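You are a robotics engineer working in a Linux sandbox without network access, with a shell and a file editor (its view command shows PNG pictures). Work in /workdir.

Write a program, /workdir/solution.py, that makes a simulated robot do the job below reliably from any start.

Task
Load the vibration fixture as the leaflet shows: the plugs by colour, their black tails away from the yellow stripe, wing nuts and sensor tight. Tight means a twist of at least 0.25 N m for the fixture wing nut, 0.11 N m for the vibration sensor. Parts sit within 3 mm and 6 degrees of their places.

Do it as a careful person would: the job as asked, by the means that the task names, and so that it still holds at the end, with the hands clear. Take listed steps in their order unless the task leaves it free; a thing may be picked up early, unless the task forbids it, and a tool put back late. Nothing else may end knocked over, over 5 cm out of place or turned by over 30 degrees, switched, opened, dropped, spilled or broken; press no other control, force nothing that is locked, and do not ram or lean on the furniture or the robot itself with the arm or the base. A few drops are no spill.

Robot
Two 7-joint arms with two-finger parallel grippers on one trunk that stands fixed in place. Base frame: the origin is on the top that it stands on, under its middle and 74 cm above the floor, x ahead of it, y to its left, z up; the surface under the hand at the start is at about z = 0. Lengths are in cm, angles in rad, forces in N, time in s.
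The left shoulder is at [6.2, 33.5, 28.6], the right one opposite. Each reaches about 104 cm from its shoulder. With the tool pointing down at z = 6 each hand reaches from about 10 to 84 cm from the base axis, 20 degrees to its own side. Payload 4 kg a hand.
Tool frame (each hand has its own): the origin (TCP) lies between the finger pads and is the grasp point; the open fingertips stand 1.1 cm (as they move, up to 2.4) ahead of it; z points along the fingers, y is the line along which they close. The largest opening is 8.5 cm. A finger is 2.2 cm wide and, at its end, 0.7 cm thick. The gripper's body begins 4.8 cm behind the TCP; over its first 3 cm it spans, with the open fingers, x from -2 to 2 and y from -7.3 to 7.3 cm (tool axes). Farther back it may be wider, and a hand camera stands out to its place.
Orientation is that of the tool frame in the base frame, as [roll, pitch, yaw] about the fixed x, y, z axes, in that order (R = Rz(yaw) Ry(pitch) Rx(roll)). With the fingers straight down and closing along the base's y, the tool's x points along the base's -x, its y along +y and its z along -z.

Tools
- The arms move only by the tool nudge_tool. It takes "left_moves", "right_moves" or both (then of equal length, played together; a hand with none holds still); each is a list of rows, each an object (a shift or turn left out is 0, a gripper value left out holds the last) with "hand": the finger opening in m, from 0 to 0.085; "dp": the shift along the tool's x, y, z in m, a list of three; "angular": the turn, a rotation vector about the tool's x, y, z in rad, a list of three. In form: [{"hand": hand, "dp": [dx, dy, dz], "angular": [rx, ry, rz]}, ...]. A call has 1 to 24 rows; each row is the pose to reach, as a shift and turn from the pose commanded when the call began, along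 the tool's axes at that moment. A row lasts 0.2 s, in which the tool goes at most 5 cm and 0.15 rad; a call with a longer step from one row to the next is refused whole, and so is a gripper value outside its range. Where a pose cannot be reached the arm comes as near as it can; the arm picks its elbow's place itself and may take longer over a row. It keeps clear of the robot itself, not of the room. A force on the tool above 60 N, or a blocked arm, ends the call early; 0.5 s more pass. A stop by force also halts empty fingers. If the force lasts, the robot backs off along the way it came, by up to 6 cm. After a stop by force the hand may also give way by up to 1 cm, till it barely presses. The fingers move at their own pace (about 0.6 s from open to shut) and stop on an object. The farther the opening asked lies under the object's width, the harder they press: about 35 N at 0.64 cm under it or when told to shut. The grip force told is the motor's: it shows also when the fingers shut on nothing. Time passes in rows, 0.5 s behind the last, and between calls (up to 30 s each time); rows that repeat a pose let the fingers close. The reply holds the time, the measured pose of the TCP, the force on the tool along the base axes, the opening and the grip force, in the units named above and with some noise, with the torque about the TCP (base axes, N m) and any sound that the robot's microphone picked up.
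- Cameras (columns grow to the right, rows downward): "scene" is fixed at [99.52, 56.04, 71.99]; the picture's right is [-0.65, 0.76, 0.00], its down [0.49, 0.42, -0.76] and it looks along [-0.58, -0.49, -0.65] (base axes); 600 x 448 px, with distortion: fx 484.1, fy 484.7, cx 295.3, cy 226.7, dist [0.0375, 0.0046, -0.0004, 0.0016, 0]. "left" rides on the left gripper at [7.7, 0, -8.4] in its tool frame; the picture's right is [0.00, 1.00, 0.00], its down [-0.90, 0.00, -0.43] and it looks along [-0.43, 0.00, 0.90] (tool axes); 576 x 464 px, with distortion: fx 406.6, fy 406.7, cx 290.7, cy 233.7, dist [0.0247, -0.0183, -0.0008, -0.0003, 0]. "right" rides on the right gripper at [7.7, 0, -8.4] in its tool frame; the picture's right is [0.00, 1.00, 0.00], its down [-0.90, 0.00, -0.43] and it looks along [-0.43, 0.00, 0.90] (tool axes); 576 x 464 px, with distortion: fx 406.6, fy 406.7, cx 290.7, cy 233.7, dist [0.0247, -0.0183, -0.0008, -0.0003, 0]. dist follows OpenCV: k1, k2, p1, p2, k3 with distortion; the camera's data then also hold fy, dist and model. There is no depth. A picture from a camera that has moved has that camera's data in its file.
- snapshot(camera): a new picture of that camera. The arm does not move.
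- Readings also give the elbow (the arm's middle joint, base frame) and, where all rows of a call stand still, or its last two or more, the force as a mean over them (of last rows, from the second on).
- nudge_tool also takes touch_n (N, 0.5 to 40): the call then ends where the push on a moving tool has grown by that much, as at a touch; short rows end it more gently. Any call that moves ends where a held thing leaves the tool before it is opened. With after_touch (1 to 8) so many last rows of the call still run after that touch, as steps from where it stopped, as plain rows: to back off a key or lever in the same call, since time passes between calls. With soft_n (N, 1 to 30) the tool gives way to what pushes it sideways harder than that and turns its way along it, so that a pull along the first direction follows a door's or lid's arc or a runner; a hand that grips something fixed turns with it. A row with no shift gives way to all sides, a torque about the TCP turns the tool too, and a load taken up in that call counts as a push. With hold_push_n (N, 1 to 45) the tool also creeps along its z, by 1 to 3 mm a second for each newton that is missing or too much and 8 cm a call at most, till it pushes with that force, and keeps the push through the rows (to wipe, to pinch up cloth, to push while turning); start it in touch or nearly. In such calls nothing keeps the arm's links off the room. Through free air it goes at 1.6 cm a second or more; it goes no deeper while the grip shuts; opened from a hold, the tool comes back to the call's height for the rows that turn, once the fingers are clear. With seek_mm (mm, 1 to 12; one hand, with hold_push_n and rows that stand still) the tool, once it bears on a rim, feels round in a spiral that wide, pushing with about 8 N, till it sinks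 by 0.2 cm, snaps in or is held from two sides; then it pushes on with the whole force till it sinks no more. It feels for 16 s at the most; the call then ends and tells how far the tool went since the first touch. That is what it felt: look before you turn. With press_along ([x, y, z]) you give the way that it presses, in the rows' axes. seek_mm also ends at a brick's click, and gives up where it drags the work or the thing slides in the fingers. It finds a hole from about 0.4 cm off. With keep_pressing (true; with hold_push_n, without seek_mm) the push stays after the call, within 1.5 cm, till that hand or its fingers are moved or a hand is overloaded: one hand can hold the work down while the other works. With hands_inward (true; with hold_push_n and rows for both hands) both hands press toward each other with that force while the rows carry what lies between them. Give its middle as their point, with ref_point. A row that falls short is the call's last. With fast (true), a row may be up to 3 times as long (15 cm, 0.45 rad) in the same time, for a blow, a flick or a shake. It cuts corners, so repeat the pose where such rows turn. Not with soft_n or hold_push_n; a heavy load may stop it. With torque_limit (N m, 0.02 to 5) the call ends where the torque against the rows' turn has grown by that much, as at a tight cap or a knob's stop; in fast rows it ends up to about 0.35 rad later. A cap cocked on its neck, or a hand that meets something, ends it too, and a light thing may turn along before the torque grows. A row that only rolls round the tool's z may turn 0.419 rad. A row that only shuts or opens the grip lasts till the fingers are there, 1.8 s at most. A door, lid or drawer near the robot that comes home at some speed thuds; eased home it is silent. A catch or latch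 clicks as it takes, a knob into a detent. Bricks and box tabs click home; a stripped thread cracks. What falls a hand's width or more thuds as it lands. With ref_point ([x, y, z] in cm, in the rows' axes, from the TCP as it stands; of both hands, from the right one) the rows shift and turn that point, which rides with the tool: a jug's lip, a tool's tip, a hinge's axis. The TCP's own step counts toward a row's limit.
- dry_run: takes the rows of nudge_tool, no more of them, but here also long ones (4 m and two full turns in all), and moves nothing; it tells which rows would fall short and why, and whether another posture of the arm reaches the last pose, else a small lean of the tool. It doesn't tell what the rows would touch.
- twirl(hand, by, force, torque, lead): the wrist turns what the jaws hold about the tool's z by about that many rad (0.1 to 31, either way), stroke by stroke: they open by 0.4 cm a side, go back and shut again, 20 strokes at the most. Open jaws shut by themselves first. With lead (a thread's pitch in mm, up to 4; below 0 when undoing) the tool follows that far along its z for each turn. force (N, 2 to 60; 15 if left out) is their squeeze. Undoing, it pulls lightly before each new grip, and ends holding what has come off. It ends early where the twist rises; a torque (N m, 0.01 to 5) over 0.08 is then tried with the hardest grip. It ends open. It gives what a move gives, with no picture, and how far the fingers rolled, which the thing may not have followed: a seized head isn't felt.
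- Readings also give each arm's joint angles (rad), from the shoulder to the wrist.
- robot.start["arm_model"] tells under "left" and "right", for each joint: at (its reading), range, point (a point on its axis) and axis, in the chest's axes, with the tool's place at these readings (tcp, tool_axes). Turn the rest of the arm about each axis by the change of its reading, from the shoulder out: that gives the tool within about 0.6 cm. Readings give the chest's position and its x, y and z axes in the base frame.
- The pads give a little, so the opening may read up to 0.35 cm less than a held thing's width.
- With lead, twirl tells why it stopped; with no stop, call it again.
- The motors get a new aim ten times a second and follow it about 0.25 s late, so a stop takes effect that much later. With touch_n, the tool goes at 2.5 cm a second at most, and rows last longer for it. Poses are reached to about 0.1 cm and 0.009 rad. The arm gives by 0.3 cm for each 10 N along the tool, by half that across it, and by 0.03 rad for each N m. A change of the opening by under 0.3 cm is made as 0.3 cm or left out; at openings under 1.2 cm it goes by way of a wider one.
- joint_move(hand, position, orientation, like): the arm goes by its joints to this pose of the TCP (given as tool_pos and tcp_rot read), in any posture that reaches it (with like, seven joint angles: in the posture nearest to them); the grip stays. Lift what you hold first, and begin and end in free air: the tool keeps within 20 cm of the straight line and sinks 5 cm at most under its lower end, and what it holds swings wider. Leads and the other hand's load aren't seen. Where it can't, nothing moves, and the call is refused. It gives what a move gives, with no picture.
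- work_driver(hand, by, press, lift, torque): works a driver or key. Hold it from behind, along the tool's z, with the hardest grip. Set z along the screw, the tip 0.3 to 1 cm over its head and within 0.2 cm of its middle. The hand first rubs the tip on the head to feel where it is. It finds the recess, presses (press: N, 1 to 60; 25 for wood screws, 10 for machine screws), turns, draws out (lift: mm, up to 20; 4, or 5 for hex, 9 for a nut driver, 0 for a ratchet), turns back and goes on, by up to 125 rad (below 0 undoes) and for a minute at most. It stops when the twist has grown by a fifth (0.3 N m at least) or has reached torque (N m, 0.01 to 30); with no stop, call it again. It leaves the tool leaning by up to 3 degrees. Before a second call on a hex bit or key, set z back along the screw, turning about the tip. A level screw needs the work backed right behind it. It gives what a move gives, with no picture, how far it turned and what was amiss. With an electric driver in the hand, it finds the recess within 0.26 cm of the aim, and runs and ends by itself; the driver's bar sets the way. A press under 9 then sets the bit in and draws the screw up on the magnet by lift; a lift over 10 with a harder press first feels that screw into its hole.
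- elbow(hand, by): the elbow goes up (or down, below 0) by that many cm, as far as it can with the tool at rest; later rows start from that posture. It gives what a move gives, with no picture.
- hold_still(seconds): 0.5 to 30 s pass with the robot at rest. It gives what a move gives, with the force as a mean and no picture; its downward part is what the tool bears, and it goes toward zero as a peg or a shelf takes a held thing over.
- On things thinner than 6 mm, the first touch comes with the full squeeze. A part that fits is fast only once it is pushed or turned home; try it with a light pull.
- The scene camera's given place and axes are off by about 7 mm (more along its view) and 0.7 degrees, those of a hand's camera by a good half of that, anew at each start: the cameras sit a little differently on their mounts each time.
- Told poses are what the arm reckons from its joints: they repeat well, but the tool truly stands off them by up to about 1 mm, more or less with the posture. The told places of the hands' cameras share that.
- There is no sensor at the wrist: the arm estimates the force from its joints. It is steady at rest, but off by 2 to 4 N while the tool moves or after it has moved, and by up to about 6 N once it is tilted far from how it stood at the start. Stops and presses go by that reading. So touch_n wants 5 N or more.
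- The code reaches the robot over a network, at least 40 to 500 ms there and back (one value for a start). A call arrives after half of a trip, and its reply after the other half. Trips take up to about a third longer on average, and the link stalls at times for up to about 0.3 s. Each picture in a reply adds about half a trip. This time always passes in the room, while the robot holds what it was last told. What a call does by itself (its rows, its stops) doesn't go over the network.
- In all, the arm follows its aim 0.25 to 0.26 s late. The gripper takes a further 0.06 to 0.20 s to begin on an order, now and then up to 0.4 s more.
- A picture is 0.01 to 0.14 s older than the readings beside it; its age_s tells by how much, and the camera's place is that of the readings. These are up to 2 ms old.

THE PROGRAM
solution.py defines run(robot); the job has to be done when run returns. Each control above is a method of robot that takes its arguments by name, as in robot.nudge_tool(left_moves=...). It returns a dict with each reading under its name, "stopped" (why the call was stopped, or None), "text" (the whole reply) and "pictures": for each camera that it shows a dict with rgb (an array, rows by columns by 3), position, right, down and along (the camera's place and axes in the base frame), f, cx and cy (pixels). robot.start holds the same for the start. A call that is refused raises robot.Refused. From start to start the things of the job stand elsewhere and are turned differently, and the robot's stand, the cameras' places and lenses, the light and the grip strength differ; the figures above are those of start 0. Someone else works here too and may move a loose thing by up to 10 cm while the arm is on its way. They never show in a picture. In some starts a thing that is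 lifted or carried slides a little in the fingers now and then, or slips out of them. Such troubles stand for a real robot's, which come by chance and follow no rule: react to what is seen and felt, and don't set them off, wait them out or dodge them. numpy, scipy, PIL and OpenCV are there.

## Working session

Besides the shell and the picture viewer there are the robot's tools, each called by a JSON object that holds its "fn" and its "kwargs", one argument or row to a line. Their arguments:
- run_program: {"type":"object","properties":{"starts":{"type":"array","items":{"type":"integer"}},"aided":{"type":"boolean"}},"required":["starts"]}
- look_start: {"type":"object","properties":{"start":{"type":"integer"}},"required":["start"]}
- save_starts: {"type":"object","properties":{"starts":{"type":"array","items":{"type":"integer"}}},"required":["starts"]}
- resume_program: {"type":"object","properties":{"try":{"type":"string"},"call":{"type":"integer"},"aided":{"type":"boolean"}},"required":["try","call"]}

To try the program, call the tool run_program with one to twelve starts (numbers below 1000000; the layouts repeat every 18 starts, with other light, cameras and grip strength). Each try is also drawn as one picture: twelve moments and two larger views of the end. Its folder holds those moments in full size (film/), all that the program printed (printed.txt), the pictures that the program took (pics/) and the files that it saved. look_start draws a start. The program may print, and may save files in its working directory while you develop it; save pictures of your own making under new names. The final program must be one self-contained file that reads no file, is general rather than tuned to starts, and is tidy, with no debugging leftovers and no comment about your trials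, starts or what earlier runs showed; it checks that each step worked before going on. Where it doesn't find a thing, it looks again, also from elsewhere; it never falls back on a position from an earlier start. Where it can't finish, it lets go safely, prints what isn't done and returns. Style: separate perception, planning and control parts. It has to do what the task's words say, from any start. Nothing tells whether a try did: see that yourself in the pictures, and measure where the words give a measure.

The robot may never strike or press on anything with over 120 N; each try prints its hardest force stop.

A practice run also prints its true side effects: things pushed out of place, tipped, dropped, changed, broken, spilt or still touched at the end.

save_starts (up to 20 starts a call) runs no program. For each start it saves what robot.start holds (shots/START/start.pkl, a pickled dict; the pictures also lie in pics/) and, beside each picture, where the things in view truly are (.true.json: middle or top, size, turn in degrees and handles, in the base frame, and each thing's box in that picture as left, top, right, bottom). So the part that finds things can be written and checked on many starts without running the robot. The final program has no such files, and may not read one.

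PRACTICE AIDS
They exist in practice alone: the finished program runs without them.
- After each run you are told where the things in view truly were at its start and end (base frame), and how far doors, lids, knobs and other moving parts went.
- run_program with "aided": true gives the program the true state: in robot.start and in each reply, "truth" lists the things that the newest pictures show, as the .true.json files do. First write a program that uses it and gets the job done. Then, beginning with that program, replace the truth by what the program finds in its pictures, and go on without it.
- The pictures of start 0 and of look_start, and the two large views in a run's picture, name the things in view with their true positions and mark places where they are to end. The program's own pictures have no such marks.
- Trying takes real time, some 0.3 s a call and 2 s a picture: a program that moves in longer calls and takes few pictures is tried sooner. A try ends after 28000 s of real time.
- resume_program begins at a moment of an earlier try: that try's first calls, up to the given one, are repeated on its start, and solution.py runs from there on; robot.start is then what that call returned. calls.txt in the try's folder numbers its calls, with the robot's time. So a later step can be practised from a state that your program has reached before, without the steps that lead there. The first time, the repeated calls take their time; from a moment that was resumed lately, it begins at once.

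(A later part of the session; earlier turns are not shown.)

```bash
cd /workdir; ls; ls src dev; wc -l src/*; cat src/1_geometry.py
```

```text
dev
pics
runs
shots
solution.py
src
start0
tab.py
dev:
cal1.py
colstat.py
dim_base.py
dim_pad.py
dims.py
explib.py
flt.sh
gather.py
kin0.py
mont.py
mounts.pkl
mounts2.pkl
mounts3.pkl
pk.py
pv.py
rolllib.py
surv1.py
t1.py
t2.py
t3.py
t4.py
t5.py
t6.py
t7.py
t8.py
t9.py
topview.py
trunk.py
zoom.py

src:
1_geometry.py
2a_view.py
2b_find.py
3a_reach.py
4a_arm.py
  350 src/1_geometry.py
  201 src/2a_view.py
  178 src/2b_find.py
  139 src/3a_reach.py
   76 src/4a_arm.py
  944 total
"""Loads the vibration fixture: saddles, plugs, clamp bar, wing nuts and sensor.

Lengths are in cm, angles in rad, and a pose is a 4 x 4 matrix. The file has five parts:
geometry and part models, perception, planning, control, and the job itself.
"""
import itertools
from dataclasses import dataclass, field
from functools import cached_property

import cv2
import numpy as np
from scipy.spatial.transform import Rotation

# ======================================================================================
# Geometry and part models
# ======================================================================================

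PI = np.pi
UP = np.array([0.0, 0.0, 1.0])


def frame(position=(0, 0, 0), rotation=None):
    pose = np.eye(4)
    pose[:3, 3] = position
    if rotation is not None:
        pose[:3, :3] = rotation
    return pose


def shift(x=0.0, y=0.0, z=0.0):
    return frame((x, y, z))


def turn(vector):
    """Pose that turns by a rotation vector."""
    return frame(rotation=cv2.Rodrigues(np.asarray(vector, float))[0])


def about_x(angle):
    return turn((angle, 0, 0))


def about_y(angle):
    return turn((0, angle, 0))


def about_z(angle):
    return turn((0, 0, angle))


def inverse(pose):
    back = pose[:3, :3].T
    return frame(-back @ pose[:3, 3], back)


def apply(pose, points):
    return np.asarray(points, float) @ pose[:3, :3].T + pose[:3, 3]


def place_of(pose):
    return pose[:3, 3]


def yaw_of(pose):
    return np.arctan2(pose[1, 0], pose[0, 0])


def rotation_vector(pose):
    return Rotation.from_matrix(pose[:3, :3]).as_rotvec()


def apart(a, b):
    """Distance and angle between two poses."""
    step = inverse(a) @ b
    return np.linalg.norm(place_of(step)), np.linalg.norm(rotation_vector(step))


def nudged(pose, change):
    """The pose shifted by change[:3] and turned about its origin by change[3:], in outer axes."""
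    return frame(place_of(pose) + change[:3], turn(change[3:])[:3, :3] @ pose[:3, :3])


def raised(pose, height):
    return shift(z=height) @ pose


def wrap(angle):
    return (angle + PI) % (2 * PI) - PI


def unit(vector):
    return vector / np.linalg.norm(vector, axis=-1, keepdims=True)


DOWN = about_y(PI)


class Solid:
    """Convex body between two rings of corners.

    A mark is a flat patch on another body. Edges under the height sharp_from don't show well in pictures.
    """

    def __init__(self, low, high, paint, mark=False, sharp_from=-np.inf):
        self.low, self.high = np.array(low, float), np.array(high, float)
        self.paint, self.mark, self.sharp_from = paint, mark, sharp_from
        self.corners = np.vstack([self.low, self.high])
        low, high = self.low, self.high
        next_low, next_high = np.roll(low, -1, axis=0), np.roll(high, -1, axis=0)
        cap = np.cross(low[1] - low[0], low[2] - low[0])
        normals = unit(np.vstack([cap, cap, np.cross(next_low - low, high - low)]))
        on_face = np.vstack([low[0], high[0], low])
        outward = np.sign(((on_face - self.corners.mean(0)) * normals).sum(1))
        self.normals = normals * outward[:, None]
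        self.offsets = (self.normals * on_face).sum(1)
        sides = 2 + np.arange(len(low))
        self.edges = list(zip(
            np.vstack([low, high, low]), np.vstack([next_low, next_high, high]),
            np.r_[0 * sides, 0 * sides + 1, np.roll(sides, 1)], np.r_[sides, sides, sides]))

    def moved(self, pose):
        return Solid(apply(pose, self.low), apply(pose, self.high), self.paint, self.mark)


def block(xs, ys, zs, paint, **options):
    ring = [(xs[0], ys[0]), (xs[1], ys[0]), (xs[1], ys[1]), (xs[0], ys[1])]
    return Solid(*[[(x, y, z) for x, y in ring] for z in zs], paint, **options)


def column(diameters, zs, paint, x=0.0, sides=20, phase=0.0, **options):
    """Upright cylinder, cone or prism; the diameters are taken across the corners."""
    angles = phase + 2 * PI * np.arange(sides) / sides
    rings = [np.c_[x + d / 2 * np.cos(angles), d / 2 * np.sin(angles), np.full(sides, z)]
             for d, z in zip(np.broadcast_to(diameters, 2), zs)]
    return Solid(*rings, paint, **options)


class Boxes:
    """A set of oriented boxes."""

    def __init__(self, centres, axes, halves):
        self.centres, self.axes, self.halves = centres, axes, halves

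    @staticmethod
    def of(*spans):
        """Boxes given by their x, y and z ranges."""
        spans = np.array(spans, float).reshape(-1, 3, 2)
        return Boxes(spans.mean(2), np.tile(np.eye(3), (len(spans), 1, 1)),
                     abs(spans[..., 1] - spans[..., 0]) / 2)

    @staticmethod
    def join(sets):
        return Boxes(*[np.concatenate([getattr(boxes, name) for boxes in sets])
                       for name in ('centres', 'axes', 'halves')])

    def at(self, pose):
        return Boxes(apply(pose, self.centres), pose[:3, :3] @ self.axes, self.halves)

    def grown(self, margin):
        return Boxes(self.centres, self.axes, self.halves + margin)

    def lowest(self):
        """Height of the lowest corner of each box."""
        return self.centres[:, 2] - (abs(self.axes[:, 2]) * self.halves).sum(1)

    def touches(self, other, margin=0.0):
        """Whether any box comes within the margin of any of the other's (separating axes)."""
        between = other.centres[None] - self.centres[:, None]
        reach = (abs(self.axes) @ self.halves[..., None])[:, None, :, 0] + \
                (abs(other.axes) @ other.halves[..., None])[None, :, :, 0]
        i, j = np.nonzero((abs(between) < reach + margin).all(2))
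        if not len(i):
            return False
        own, its = self.axes[i].transpose(0, 2, 1), other.axes[j].transpose(0, 2, 1)
        lines = np.concatenate([own, its, np.cross(own[:, :, None], its[:, None]).reshape(-1, 9, 3)], 1)
        lines /= np.maximum(np.linalg.norm(lines, axis=2, keepdims=True), 1e-6)
        gaps = (abs(lines @ between[i, j][..., None]) - abs(lines @ self.axes[i]) @ self.halves[i][..., None]
                - abs(lines @ other.axes[j]) @ other.halves[j][..., None])
        return bool((gaps.max(1) < max(margin, 1e-3)).any())


class Shape:
    """What a kind of thing looks like (solids), what room it takes (boxes) and how it can rest."""

    def __init__(self, name, solids, boxes=None, rests=None, period=2 * PI, spacing=0.3):
        self.name, self.solids, self.boxes = name, solids, boxes
        self.rests = {key: self.grounded(pose) for key, pose in (rests or {'level': np.eye(4)}).items()}
        self.period, self.spacing = period, spacing

    @cached_property
    def corners(self):
        return np.vstack([solid.corners for solid in self.solids])

    @cached_property
    def middle(self):
        return (self.corners.min(0) + self.corners.max(0)) / 2

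    @cached_property
    def radius(self):
        return np.linalg.norm(self.corners - self.middle, axis=1).max()

    def grounded(self, pose):
        """The pose shifted so that the shape's middle is over the origin and it rests on z = 0."""
        x, y, _ = apply(pose, self.middle)
        return shift(-x, -y, -apply(pose, self.corners)[:, 2].min()) @ pose

    @cached_property
    def edge_points(self):
        """Points along all edges: place, direction, both faces' normals, and the solid's number."""
        rows = []
        for number, solid in enumerate(self.solids):
            for start, end, one, two in solid.edges:
                length = np.linalg.norm(end - start)
                count = max(1, round(length / self.spacing)) if length > 0.05 and start[2] > solid.sharp_from else 0
                rows += [(start + (end - start) * (k + 0.5) / count, (end - start) / length,
                          solid.normals[one], solid.normals[two], number) for k in range(count)]
        return [np.array(items) for items in zip(*rows)]

    @cached_property
    def planes(self):
        """Face planes of the bodies (not the marks), and the index at which each body begins."""
        bodies = [solid for solid in self.solids if not solid.mark]
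        return (np.vstack([solid.normals for solid in bodies]), np.hstack([solid.offsets for solid in bodies]),
                np.cumsum([0] + [len(solid.offsets) for solid in bodies[:-1]]))


PLATE = 1.4
STUD_X, STUD_TOP = 8.8, 11.5
SLEEVE, SADDLE_FLOOR, POCKET_PITCH = 3.6, 0.8, 4.6
PLUG_WIDTH = 2.8
BAR_THICKNESS, BAR_STUD_TOP = 1.2, 1.9
NUT_SPAN, NUT_BODY = 3.9, 1.7
SENSOR_FLATS = 1.9


def base_shape():
    """Origin in the middle of the underside, x along the row of studs, the yellow stripe toward -y."""
    solids = [block((-10.46, 10.46), (-5.47, 5.47), (0, PLATE - 0.07), 'plate', sharp_from=0.7),
              block((-8.025, 8.025), (-5.205, -4.37), (PLATE, PLATE + 0.02), 'yellow', mark=True)]
    for x in (-STUD_X, STUD_X):
        solids += [column(0.7, (PLATE, 10.1), 'metal', x, sharp_from=np.inf),
                   column(0.8, (10.1, STUD_TOP - 0.12), 'metal', x),
                   column((0.8, 0.68), (STUD_TOP - 0.12, STUD_TOP), 'metal', x)]
    boxes = Boxes.of([(-10.5, 10.5), (-5.5, 5.5), (0, PLATE)],
                     *[[(x - 0.4, x + 0.4), (-0.4, 0.4), (PLATE, STUD_TOP)] for x in (-STUD_X, STUD_X)])
    return Shape('base', solids, boxes)


def saddle_shape():
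    solids = [block((-10, 10), (-2.3, 2.3), (0, SADDLE_FLOOR), 'white')]
    for x in (-POCKET_PITCH, 0, POCKET_PITCH):
        for side in (-1, 1):
            solids.append(block((x + side * 1.47, x + side * 1.93), (-2.3, 2.3), (SADDLE_FLOOR, 1.8), 'white'))
            solids.append(block((x - 1.47, x + 1.47), (side * 1.9, side * 2.3), (SADDLE_FLOOR, 1.2), 'white'))
    for x in (-STUD_X, STUD_X):
        solids.append(column(2.2, (SADDLE_FLOOR, SLEEVE), 'white', x))
        solids.append(column(1.0, (SLEEVE, SLEEVE + 0.01), 'hole', x, mark=True))
    boxes = Boxes.of([(-10, 10), (-2.3, 2.3), (0, 1.8)],
                     *[[(x - 1.1, x + 1.1), (-1.1, 1.1), (1.8, SLEEVE)] for x in (-STUD_X, STUD_X)])
    return Shape('saddle', solids, boxes, period=PI)


def bar_shape():
    solids = [block((-10, 10), (-1.6, 1.6), (0, BAR_THICKNESS), 'red'),
              column(0.45, (BAR_THICKNESS, BAR_STUD_TOP), 'metal')]
    solids += [column(1.0, (BAR_THICKNESS, BAR_THICKNESS + 0.01), 'hole', x, mark=True) for x in (-STUD_X, STUD_X)]
    boxes = Boxes.of([(-10, 10), (-1.6, 1.6), (0, BAR_THICKNESS)], [(-0.25, 0.25), (-0.25, 0.25), (0, BAR_STUD_TOP)])
    return Shape('bar', solids, boxes, period=PI)


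def plug_shape(colour):
    """Origin in the middle of the coloured body, x toward the tail."""
    solids = [column(PLUG_WIDTH / np.cos(PI / 8), (-1.8, 1.8), colour, sides=8, phase=PI / 8),
              column(1.7, (-3.1, -1.8), 'metal'), column(1.7, (1.8, 3.5), 'dark'),
              column((1.45, 0.9), (3.5, 5.6), 'dark')]
    boxes = Boxes.of([(-1.8, 1.8), (-1.4, 1.4), (-1.4, 1.4)], [(-3.1, 5.6), (-0.85, 0.85), (-0.85, 0.85)])
    return Shape(colour + ' plug', [solid.moved(about_y(PI / 2)) for solid in solids], boxes, spacing=0.2)


def nut_shape():
    """Origin in the middle of the foot, z along the thread, wings along x."""
    outline = [(0.8, 0.22), (1.22, 0.3), (1.95, 1.1), (1.95, 1.82), (1.55, 2.0), (1.0, 1.8), (0.72, 1.25)]
    wings = [Solid(*[[(side * r, y, z) for r, z in outline] for y in (-0.2, 0.2)], 'metal') for side in (-1, 1)]
    boxes = Boxes.of([(-0.85, 0.85), (-0.85, 0.85), (0, 1.2)], [(-1.95, 1.95), (-0.2, 0.2), (0.3, 2.0)])
    lying = about_x(PI / 2)
    rests = {'level': lying, 'rolled left': lying @ about_z(0.34), 'rolled right': lying @ about_z(-0.34),
             'nose down': about_x(2.25), 'upright': np.eye(4), 'inverted': about_x(PI)}
    return Shape('wing nut', [column(NUT_BODY, (0, 1.2), 'metal')] + wings, boxes, rests, spacing=0.15)


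def sensor_shape():
    """Origin in the middle of the foot, z along the thread, two flats facing y."""
    solids = [column(SENSOR_FLATS / np.cos(PI / 6), (0, 0.9), 'brass', sides=6),
              column(1.7, (0.9, 2.7), 'brass'), column(0.45, (2.7, 3.2), 'metal', sides=12)]
    boxes = Boxes.of([(-1.1, 1.1), (-0.95, 0.95), (0, 2.7)], [(-0.25, 0.25), (-0.25, 0.25), (2.7, 3.2)])
    return Shape('sensor', solids, boxes, {'level': about_x(1.61), 'upright': np.eye(4)}, spacing=0.15)


def leaflet_shape():
    """Origin in the middle of the front foot edge; the board leans back toward y."""
    lean = about_x(-0.52)
    board = block((-21, 21), (0, 0.3), (0, 30.5), 'white').moved(lean)
    boxes = Boxes.join([Boxes.of([(-21, 21), (0, 10), (0, 30.5)]).at(lean), Boxes.of([(-21, 21), (10, 20), (0, 17)])])
    return Shape('leaflet', [board], boxes, spacing=1.0)


BASE, SADDLE, BAR, NUT, SENSOR, LEAFLET = (
    base_shape(), saddle_shape(), bar_shape(), nut_shape(), sensor_shape(), leaflet_shape())
PLUGS = {colour: plug_shape(colour) for colour in ('blue', 'orange', 'grey')}


def fingertip(opening):
    """How far the fingertips stand ahead of the TCP at an opening."""
    return np.sqrt(32.6 - (opening / 2 - 0.49) ** 2) - 3.27


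def finger_boxes(opening):
    tip, half = fingertip(opening), opening / 2
    return Boxes.of(*[[(-1.1, 1.1), (side * half, side * (half + thickness)), (tip - 3.7, tip - back)]
                      for side in (-1, 1) for thickness, back in ((0.7, 0.0), (1.3, 0.6))])


def hand_boxes(opening):
    """Linkage, body, camera and wrist in the tool frame."""
    tip, links, knuckles = fingertip(opening), opening / 2 + 3.2, max(6.3, opening / 2 + 3.1)
    return Boxes.of([(-1.4, 1.4), (-links, links), (tip - 5.5, tip - 3.5)],
                    [(-2, 2), (-knuckles, knuckles), (-9.8, tip - 5.5)],
                    [(-5.4, 3.7), (-3.7, 3.7), (-13, -8.2)], [(3.7, 10), (-2.3, 2.3), (-13, -8.1)],
                    [(-4.6, 8.1), (-4.6, 4.6), (-17.3, -13)], [(-4.6, 4.6), (-4.6, 4.6), (-36, -17.3)])


CAMERA_ON_TOOL = frame((7.7, 0, -8.4), np.array([[0, -0.9026, -0.4305], [1, 0, 0], [0, -0.4305, 0.9026]]))
TRUNK = Boxes.of([(-5, 5), (-5, 5), (0, 7)], [(-13, 7.7), (-2.8, 2.8), (6.5, 10.5)], [(-13, 2), (-2, 2), (10, 60)])


@dataclass(eq=False)
class Thing:
    """A thing in the room, as last seen or placed."""
    shape: Shape
    pose: np.ndarray
    rest: str = 'level'
    score: float = 0.0
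    mounted: bool = False
    seat: np.ndarray = field(default=None, repr=False)

    @property
    def middle(self):
        return apply(self.pose, self.shape.middle)
```

```bash
cd /workdir; cat src/2a_view.py src/2b_find.py
```

```text
# ======================================================================================
# Perception
# ======================================================================================

# Each paint's range of log(red / green), log(blue / green) and log brightness, all relative to the mat.
PAINTS = {
    'mat': ((-0.04, 0.04), (-0.04, 0.04), (-0.8, 0.4)),
    'dark': ((0.14, 0.40), (0.02, 0.22), (-3.0, -0.3)),
    'plate': ((0.14, 0.32), (0.05, 0.20), (-1.5, 0.35)),
    'white': ((0.18, 0.36), (-0.10, 0.06), (-0.5, 1.0)),
    'grey': ((0.16, 0.28), (0.07, 0.17), (-0.5, 0.4)),
    'metal': ((0.11, 0.36), (-0.02, 0.22), (-3.0, 1.0)),
    'yellow': ((0.22, 0.50), (-1.30, -0.40), (-0.2, 0.5)),
    'brass': ((0.15, 0.56), (-1.10, -0.20), (-1.3, 0.5)),
    'orange': ((0.60, 1.10), (-1.10, -0.35), (-1.0, 0.4)),
    'red': ((0.70, 1.70), (-0.20, 0.20), (-1.2, 0.3)),
    'blue': ((-0.55, 0.00), (0.35, 1.00), (-1.2, 0.3)),
    'hole': ((-9.0, 9.0), (-9.0, 9.0), (-3.0, -0.3)),
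}
PAINT_SOFTNESS = (0.07, 0.07, 0.25)


def finger_shape(opening):
    """The two fingers and their links, as the hand camera sees them."""
    tip, half = fingertip(opening), opening / 2
    finger = [(0, 0), (0.6, 0), (1.35, -0.7), (1.45, -3.75), (0, -3.75)]
    link = [(0.3, -3.7), (1.5, -3.6), (2.5, -4.0), (3.6, -7.0), (0.3, -7.0)]
    return Shape('fingers', [Solid(*[[(x, side * (half + y), tip + z) for y, z in outline] for x in (-width, width)], 'dark')
                             for side in (-1, 1) for outline, width in ((finger, 1.1), (link, 1.4))])


class View:
    """A picture of a hand camera, with the tool pose and finger opening at which it was taken."""

    def __init__(self, picture, tool, opening, mount):
        self.rgb = picture['rgb'].astype(np.float32)
        self.size = self.rgb.shape[:2]
        self.focal = np.array([picture['f'], picture.get('fy', picture['f'])])
        self.centre = np.array([picture['cx'], picture['cy']])
        self.lens = np.r_[picture.get('dist', []), np.zeros(5)][:5]
        axes = np.c_[picture['right'], picture['down'], picture['along']]
        self.told = frame(picture['position'], Rotation.from_matrix(axes).as_matrix())
        self.tool, self.opening, self.likeness = tool, opening, {}
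        self.remount(mount)

    def remount(self, mount):
        """Corrects the camera's told place by how it truly sits on the hand."""
        self.camera = self.told @ mount
        self.eye, self.from_world = place_of(self.camera), inverse(self.camera)
        fingers = self.silhouette(finger_shape(self.opening), self.tool)
        self.usable = cv2.dilate(fingers, np.ones((3, 3)), iterations=22 if np.allclose(mount, np.eye(4)) else 5) == 0

    def project(self, points):
        """Pixels of points in the base frame."""
        local = apply(self.from_world, points)
        x, y = np.moveaxis(np.clip(local[..., :2] / np.maximum(local[..., 2:], 0.5), -2, 2), -1, 0)
        k1, k2, p1, p2, k3 = self.lens
        r = np.minimum(x * x + y * y, 1.2)
        scale = 1 + r * (k1 + r * (k2 + r * k3))
        bent = [x * scale + 2 * p1 * x * y + p2 * (r + 2 * x * x), y * scale + p1 * (r + 2 * y * y) + 2 * p2 * x * y]
        return np.stack(bent, -1) * self.focal + self.centre

    def sample(self, image, pixels):
        """Values of an image at pixels; zero outside the picture."""
        flat = np.asarray(pixels, np.float32).reshape(-1, pixels.shape[-2], 2)
        values = cv2.remap(np.asarray(image, np.float32), flat, None, cv2.INTER_LINEAR)
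        return values.reshape(pixels.shape[:-1] + image.shape[2:])

    def pixel_size(self, point):
        return np.linalg.norm(point - self.eye, axis=-1) / self.focal[0]

    def draw(self, canvas, solid, pose, value):
        hull = cv2.convexHull(np.round(16 * self.project(apply(pose, solid.corners))).astype(np.int32))
        cv2.fillConvexPoly(canvas, hull, value, shift=4)

    def silhouette(self, shape, pose):
        canvas = np.zeros(self.size, np.uint8)
        for solid in shape.solids:
            self.draw(canvas, solid, pose, 1)
        return canvas

    def covered(self, things):
        canvas = np.zeros(self.size, np.uint8)
        for thing in things:
            canvas |= self.silhouette(thing.shape, thing.pose)
        return canvas

    @cached_property
    def tints(self):
        logs = np.log(cv2.GaussianBlur(self.rgb, (0, 0), 0.7) + 8)
        red, green, blue = np.moveaxis(logs, -1, 0)
        mat = (green - red > 0.11) & (green - red < 0.4) & (green - blue > 0.02) & (green - blue < 0.25) & (green > 4)
        red, green, blue = np.moveaxis(logs - np.median(logs[mat] if mat.sum() > 500 else [[4.8, 5.04, 4.93]], 0), -1, 0)
        return red - green, blue - green, (red + green + blue) / 3

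    @cached_property
    def stands_out(self):
        """How much each pixel's brightness differs from its wider surroundings, from 0 to 1."""
        level = np.clip(128 + 80 * self.tints[2], 0, 255).astype(np.uint8)
        contrast = cv2.absdiff(level, cv2.medianBlur(level, 61)).astype(np.float32)
        return cv2.morphologyEx(np.clip((contrast - 5) / 10, 0, 1), cv2.MORPH_CLOSE, np.ones((5, 5)))

    def like(self, paint):
        """How well each pixel fits a paint, from 0 to 1."""
        if paint not in self.likeness:
            off = [np.maximum(low - tint, tint - high) / softness
                   for tint, (low, high), softness in zip(self.tints, PAINTS[paint], PAINT_SOFTNESS)]
            self.likeness[paint] = np.clip(1 - np.maximum.reduce(off), 0, 1)
        return self.likeness[paint]


def ray_entries(shape, pose, eye, points):
    """Where the rays from the eye through the points enter each body (1 is at the point; inf: missed)."""
    normals, offsets, firsts = shape.planes
    back = inverse(pose)
    eye = apply(back, eye)
    slope = (apply(back, points) - eye) @ normals.T
    crossing = (offsets - normals @ eye) / np.where(abs(slope) < 1e-9, 1e-9, slope)
    enter = np.maximum.reduceat(np.where(slope < 0, crossing, 0), firsts, axis=1)
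    leave = np.minimum.reduceat(np.where(slope >= 0, crossing, np.inf), firsts, axis=1)
    return np.where(enter < leave, enter, np.inf)


def outline(view, thing, others):
    """Points (in the thing's frame) on its visible borders, with their outward directions and paints."""
    points, tangents, one, two, numbers = thing.shape.edge_points
    rays = apply(inverse(thing.pose), view.eye) - points
    keep = ((one * rays).sum(1) > 0) != ((two * rays).sum(1) > 0)
    outward = unit(np.cross(tangents[keep], rays[keep]) + 1e-9)
    outward *= np.sign((outward * (one + two)[keep]).sum(1, keepdims=True))
    points, paints = points[keep], np.array([solid.paint for solid in thing.shape.solids])[numbers[keep]]
    places = apply(thing.pose, points)
    beside = apply(thing.pose, points + outward * 2.5 * view.pixel_size(places)[:, None])
    on_edge = apply(thing.pose, points + outward * 0.005)
    keep = view.sample(view.usable, view.project(places)[None])[0] > 0.99
    sight = unit(thing.middle - view.eye)
    for other in [thing] + [other for other in others if other is not thing]:
        if np.linalg.norm(np.cross(other.middle - view.eye, sight)) < other.shape.radius + 1.5 * thing.shape.radius:
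            same = paints[:, None] == np.array([solid.paint for solid in other.shape.solids if not solid.mark])
            next_to = ray_entries(other.shape, other.pose, view.eye, beside)
            keep &= ~((ray_entries(other.shape, other.pose, view.eye, on_edge) < 0.995) | (next_to < 0.985)
                      | (same & np.isfinite(next_to))).any(1)
    return points[keep], outward[keep], paints[keep]


def match_edges(view, thing, others, reach):
    """Finds the picture's edge across each border point; gives points, normals, edge positions, weights."""
    points, outward, paints = outline(view, thing, others)
    if not len(points):
        return points, np.zeros((0, 2)), np.zeros(0), np.zeros(0)
    pixels = view.project(apply(thing.pose, points))
    normals = unit(view.project(apply(thing.pose, points + 0.02 * outward)) - pixels)
    steps = np.arange(-reach - 3, reach + 3.1, 0.5)
    lines = pixels[:, None] + steps[:, None] * normals[:, None]
    along = (normals[:, ::-1] * (1, -1))[:, None]
    colours = sum(view.sample(view.rgb, lines + k * along) for k in (-1, 0, 1)) / 3
    strength = np.linalg.norm(colours[:, 7:-3] + colours[:, 6:-4] - colours[:, 4:-6] - colours[:, 3:-7], axis=2)
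    strength *= view.sample(view.usable, lines[:, 5:-5]) > 0.99
    likeness = np.zeros(lines.shape[:2])
    for paint in set(paints):
        likeness[paints == paint] = view.sample(view.like(paint), lines[paints == paint])
    before, middle, after = strength[:, :-2], strength[:, 1:-1], strength[:, 2:]
    fitting = 0.15 + likeness[:, 2:-10] * (1 - 0.8 * likeness[:, 10:-2])
    merit = np.sqrt(middle) * fitting * ((middle >= before) & (middle > after)) * np.exp(-0.7 * (steps[6:-6] / reach) ** 2)
    best = np.arange(len(points)), merit.argmax(1)
    curve = np.minimum(before[best] - 2 * middle[best] + after[best], -1e-6)
    offsets = steps[6:-6][best[1]] + 0.25 * np.clip((before[best] - after[best]) / curve, -1, 1)
    weights = np.clip((middle[best] - 8) / 30, 0, 1) * np.minimum(fitting[best] + 0.2, 1) * (merit[best] > 0)
    return points, normals, (pixels * normals).sum(1) + offsets, weights


def fit_edges(arrange, spread, reaches, others=()):
    """Fits parameters so that model borders lie on picture edges.

    arrange(parameters) lists (view, thing) pairs; spread is how far each parameter may be from zero.
    Returns the parameters and the share of border points that found their edge.
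    """
    spread = np.array(spread, float)
    values, support = np.zeros(len(spread)), 0.0
    for reach in reaches:
        matches = [match_edges(view, thing, others, reach) for view, thing in arrange(values)]
        weights = np.concatenate([match[3] for match in matches])
        if len(weights) < 8:
            return values, 0.0

        def misses(parameters):
            return np.concatenate([(view.project(apply(thing.pose, points)) * normals).sum(1) - edges
                                   for (view, thing), (points, normals, edges, _) in zip(arrange(parameters), matches)])

        start, start_miss = values, misses(values)
        slopes = np.array([misses(values + step) - start_miss for step in 1e-4 * np.eye(len(values))]).T / 1e-4
        miss = start_miss
        for scale in (reach / 2, reach / 3, reach / 4, reach / 4):
            weighted = slopes.T * weights / (1 + (miss / scale) ** 2) / (4 * scale) ** 2
            values = start - np.linalg.solve(weighted @ slopes + np.diag(spread ** -2.0),
                                             weighted @ start_miss + start / spread ** 2)
            miss = start_miss + slopes @ (values - start)
        support = np.mean((abs(miss) < 1.0) & (weights > 0.1))
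    return values, support


def paint_map(shape, pose, eye, draw, size):
    """Number of the nearest solid's paint at each pixel (0: none), and the list of paints."""
    paints = sorted({solid.paint for solid in shape.solids})
    canvas = np.zeros(size, np.uint8)
    for solid in sorted(shape.solids, key=lambda solid: (
            solid.mark, -np.linalg.norm(apply(pose, solid.corners) - eye, axis=1).min())):
        draw(canvas, solid, pose, 1 + paints.index(solid.paint))
    return canvas, paints


def stencil(canvas, paints, ring_width):
    """Weights for each paint's pixels (together 1), and for a ring of pixels around them."""
    masks = {paint: canvas == number for number, paint in enumerate(paints, 1) if paint != 'hole'}
    roots = {paint: np.sqrt(mask.sum()) for paint, mask in masks.items() if mask.any()}
    weights = {paint: masks[paint] / np.float32(root * sum(roots.values())) for paint, root in roots.items()}
    ring = (cv2.distanceTransform((canvas == 0).astype(np.uint8), cv2.DIST_L2, 3) <= ring_width) & (canvas == 0)
    return weights, ring / np.float32(max(ring.sum(), 1))


def evidence(view, paints, others):
    """Per paint where a new thing could show it, and where something other than mat is unaccounted for."""
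    parts = view.covered([other for other in others if other.shape is not BASE]) > 0
    plate = view.covered([other for other in others if other.shape is BASE]) > 0
    free = view.usable & ~parts
    inside = {paint: view.like(paint) * free for paint in paints}
    unexplained = (1 - view.like('mat')) * free
    if plate.any():
        plate = cv2.dilate(plate.astype(np.uint8), np.ones((5, 5))) > 0
        for paint in {'metal', 'grey', 'dark', 'brass'} & set(paints):
            inside[paint] = np.where(plate, inside[paint] * view.stands_out, inside[paint])
        unexplained = np.where(plate, view.stands_out * free, unexplained)
    return inside, unexplained


def rate(view, thing, seen):
    """How well a thing at its pose explains the picture: near 1 if well, and if it is in full view."""
    weights, ring = stencil(*paint_map(thing.shape, thing.pose, view.eye, view.draw, view.size),
                            max(2.0, 0.35 / view.pixel_size(thing.middle)))
    inside, unexplained = seen
    shown = view.sample(np.ones(view.size), view.project(apply(thing.pose, thing.shape.corners))[None]).mean()
    return shown * (sum((weights[paint] * inside[paint]).sum() for paint in weights) - 0.7 * (ring * unexplained).sum())


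def propose(view, shape, rest, seen, centre, radius, floor, count):
    """Likely poses of a resting shape near a spot: its image, turned step by step, is slid over the picture."""
    height = floor + apply(shape.rests[rest], shape.middle)[2]
    cell = max(shape.radius / 22, 1.5 * view.pixel_size(np.r_[centre[:2], height]))
    half, span = int((shape.radius + 1) / cell), int((radius + shape.radius) / cell)
    steps = np.arange(-span, span + 1) * cell
    grid = np.stack(np.broadcast_arrays(centre[0] + steps, centre[1] + steps[:, None], height), -1)
    pixels = view.project(grid)
    inside, unexplained = {paint: view.sample(image, pixels) for paint, image in seen[0].items()}, view.sample(seen[1], pixels)
    sight = view.eye - grid[span, span]

    def draw(canvas, solid, pose, value):
        corners = apply(pose, solid.corners) + (0, 0, floor - height)
        flat = (corners - sight * corners[:, 2:] / sight[2])[:, :2] / cell + half
        cv2.fillConvexPoly(canvas, cv2.convexHull(np.round(16 * flat).astype(np.int32)), value, shift=4)

    yaws = np.arange(0, shape.period, 0.1 if shape.radius > 8 else 0.2)
    best, best_yaw = np.full(grid.shape[:2], -1.0), np.zeros(grid.shape[:2])
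    for yaw in yaws:
        weights, ring = stencil(*paint_map(shape, about_z(yaw) @ shape.rests[rest], sight, draw, (2 * half + 1,) * 2),
                                max(1.5, 0.5 / cell))
        layers = [(inside[paint], weights[paint]) for paint in weights] + [(unexplained, -0.7 * ring)]
        scores = sum(cv2.filter2D(image, -1, kernel, borderType=cv2.BORDER_CONSTANT) for image, kernel in layers)
        best_yaw[scores > best], best = yaw, np.maximum(best, scores)
    best[np.hypot(steps, steps[:, None]) > radius] = -1
    found = []
    while len(found) < count and best.max() > 0.2:
        at = np.unravel_index(best.argmax(), best.shape)
        found.append(Thing(shape, shift(*grid[at][:2], floor) @ about_z(best_yaw[at]) @ shape.rests[rest], rest, best[at]))
        best[np.linalg.norm(grid - grid[at], axis=2) < min(shape.radius, 3.0)] = -1
    return found


def refine(views, thing, others, slack=0.5, lift=0.0, tilt=0.0):
    """Fits a thing's pose to the pictures' edges; lift and tilt say how far it may leave its level."""
    middle = frame(thing.middle)

    def moved(change):
        return Thing(thing.shape, nudged(middle, change) @ inverse(middle) @ thing.pose, thing.rest, thing.score)

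    reach = np.clip(slack / min(view.pixel_size(thing.middle) for view in views), 3, 18)
    spread = np.maximum([2 * slack, 2 * slack, lift, tilt, tilt, 0.3], 1e-4)
    change, support = fit_edges(lambda change: [(view, moved(change)) for view in views], spread,
                                (reach, max(reach / 2, 3), max(reach / 4, 2.5), 2), others)
    return moved(change), support


def find(view, shape, others, centre, radius, rests=None, floors=(0.0,), count=1):
    """The best-fitting things of a shape near a spot in one picture, best first."""
    seen = evidence(view, {solid.paint for solid in shape.solids}, others)
    found = []
    for rest, floor in itertools.product(rests or shape.rests, floors):
        for guess in propose(view, shape, rest, seen, centre, radius, floor, count):
            thing, support = refine([view], guess, others, 0.5 if shape.radius > 4 else 0.25)
            thing.score = rate(view, thing, seen) * (0.75 + 0.25 * support)
            found.append(thing)
    return sorted(found, key=lambda thing: -thing.score)


def ground_point(view):
    """Where the middle of the picture meets the table."""
    return view.eye - view.camera[:3, 2] * view.eye[2] / view.camera[2, 2]


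class Ground:
    """A map of the table top: how mat-like and how white each cell has looked."""
    CELL, CORNER, SIZE = 0.5, np.array([-15.0, -85.0]), (340, 260)

    def __init__(self):
        rows, columns = np.indices(self.SIZE)
        self.points = np.dstack([self.CORNER[0] + columns * self.CELL, self.CORNER[1] + rows * self.CELL, 0 * rows])
        self.mat, self.white = np.zeros(self.SIZE, np.float32), np.zeros(self.SIZE, np.float32)

    def add(self, view):
        pixels = view.project(self.points)
        self.mat = np.maximum(self.mat, view.sample(cv2.erode(view.like('mat'), np.ones((3, 3))) * view.usable, pixels))
        self.white = np.maximum(self.white, view.sample(view.like('white') * view.usable, pixels))

    def add_footprint(self, thing):
        """A part stands on the mat, so the ground under it is mat too."""
        flat = (apply(thing.pose, thing.shape.corners)[:, :2] - self.CORNER) / self.CELL
        hull = cv2.convexHull(np.round(flat).astype(np.int32))
        cv2.fillConvexPoly(self.mat, hull, 1.0)
        cv2.polylines(self.mat, [hull], True, 1.0, 7)

    def room(self, points):
        """Distance from each point to the nearest cell that isn't known to be mat."""
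        mat = cv2.morphologyEx((self.mat > 0.5).astype(np.uint8), cv2.MORPH_CLOSE, np.ones((3, 3)))
        cells = ((np.asarray(points)[None, :, :2] - self.CORNER) / self.CELL).astype(np.float32)
        return cv2.remap(cv2.distanceTransform(mat, cv2.DIST_L2, 3), cells, None, cv2.INTER_NEAREST)[0] * self.CELL

    def boards(self):
        """Poses at which a long white foot edge, with mat before it and at both ends, suggests a leaning board."""
        white = np.where(self.mat > 0.5, -1, self.white).astype(np.float32)
        mat = np.where(self.mat > 0.5, 1, -self.white).astype(np.float32)
        steps = np.arange(-52, 53) * self.CELL
        best, best_yaw = np.zeros(self.SIZE), np.zeros(self.SIZE)
        for yaw in np.arange(0, 2 * PI, 0.05):
            along = abs(steps * np.cos(yaw) + steps[:, None] * np.sin(yaw))
            back = steps[:, None] * np.cos(yaw) - steps * np.sin(yaw)
            board, front = (along < 21) & (back > 0) & (back < 3), (along < 21) & (back < 0) & (back > -2)
            ends = (along > 21) & (along < 24) & (back > 0) & (back < 3)
            scores = (cv2.filter2D(white, -1, 0.45 * board / board.sum())
                      + cv2.filter2D(mat, -1, 0.3 * front / front.sum() + 0.25 * ends / ends.sum()))
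            best_yaw[scores > best], best = yaw, np.maximum(best, scores)
        found = []
        while best.max() > 0.6 and len(found) < 3:
            at = np.unravel_index(best.argmax(), best.shape)
            found.append(Thing(LEAFLET, frame(self.points[at]) @ about_z(best_yaw[at]), score=best[at]))
            best[np.linalg.norm(self.points - self.points[at], axis=2) < 30] = 0
        return found


def calibrate(views, base, others):
    """Finds how the camera sits on the hand from several pictures of the base; gives the mount and the fit's support."""
    mount, support = inverse(views[0].told) @ views[0].camera, 0.0
    for reaches in ((18, 10, 5), (3, 2, 2)):
        def correction(values):
            return nudged(np.eye(4), values[:6])

        def base_pose(values):
            return nudged(base.pose, np.r_[values[6:8], 0, 0, 0, values[8]])

        def arrange(values):
            undo, pose = inverse(correction(values)), base_pose(values)
            return [(view, Thing(BASE, frame(wobble) @ view.camera @ undo @ view.from_world @ pose))
                    for view, wobble in zip(views, values[9:].reshape(-1, 3))]

        values, support = fit_edges(arrange, [0.5] * 3 + [0.01] * 3 + [1, 1, 0.1] + [0.03] * 3 * len(views), reaches, others)
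        mount, base.pose = mount @ correction(values), base_pose(values)
        for view in views:
            view.remount(mount)
    return mount, support
```

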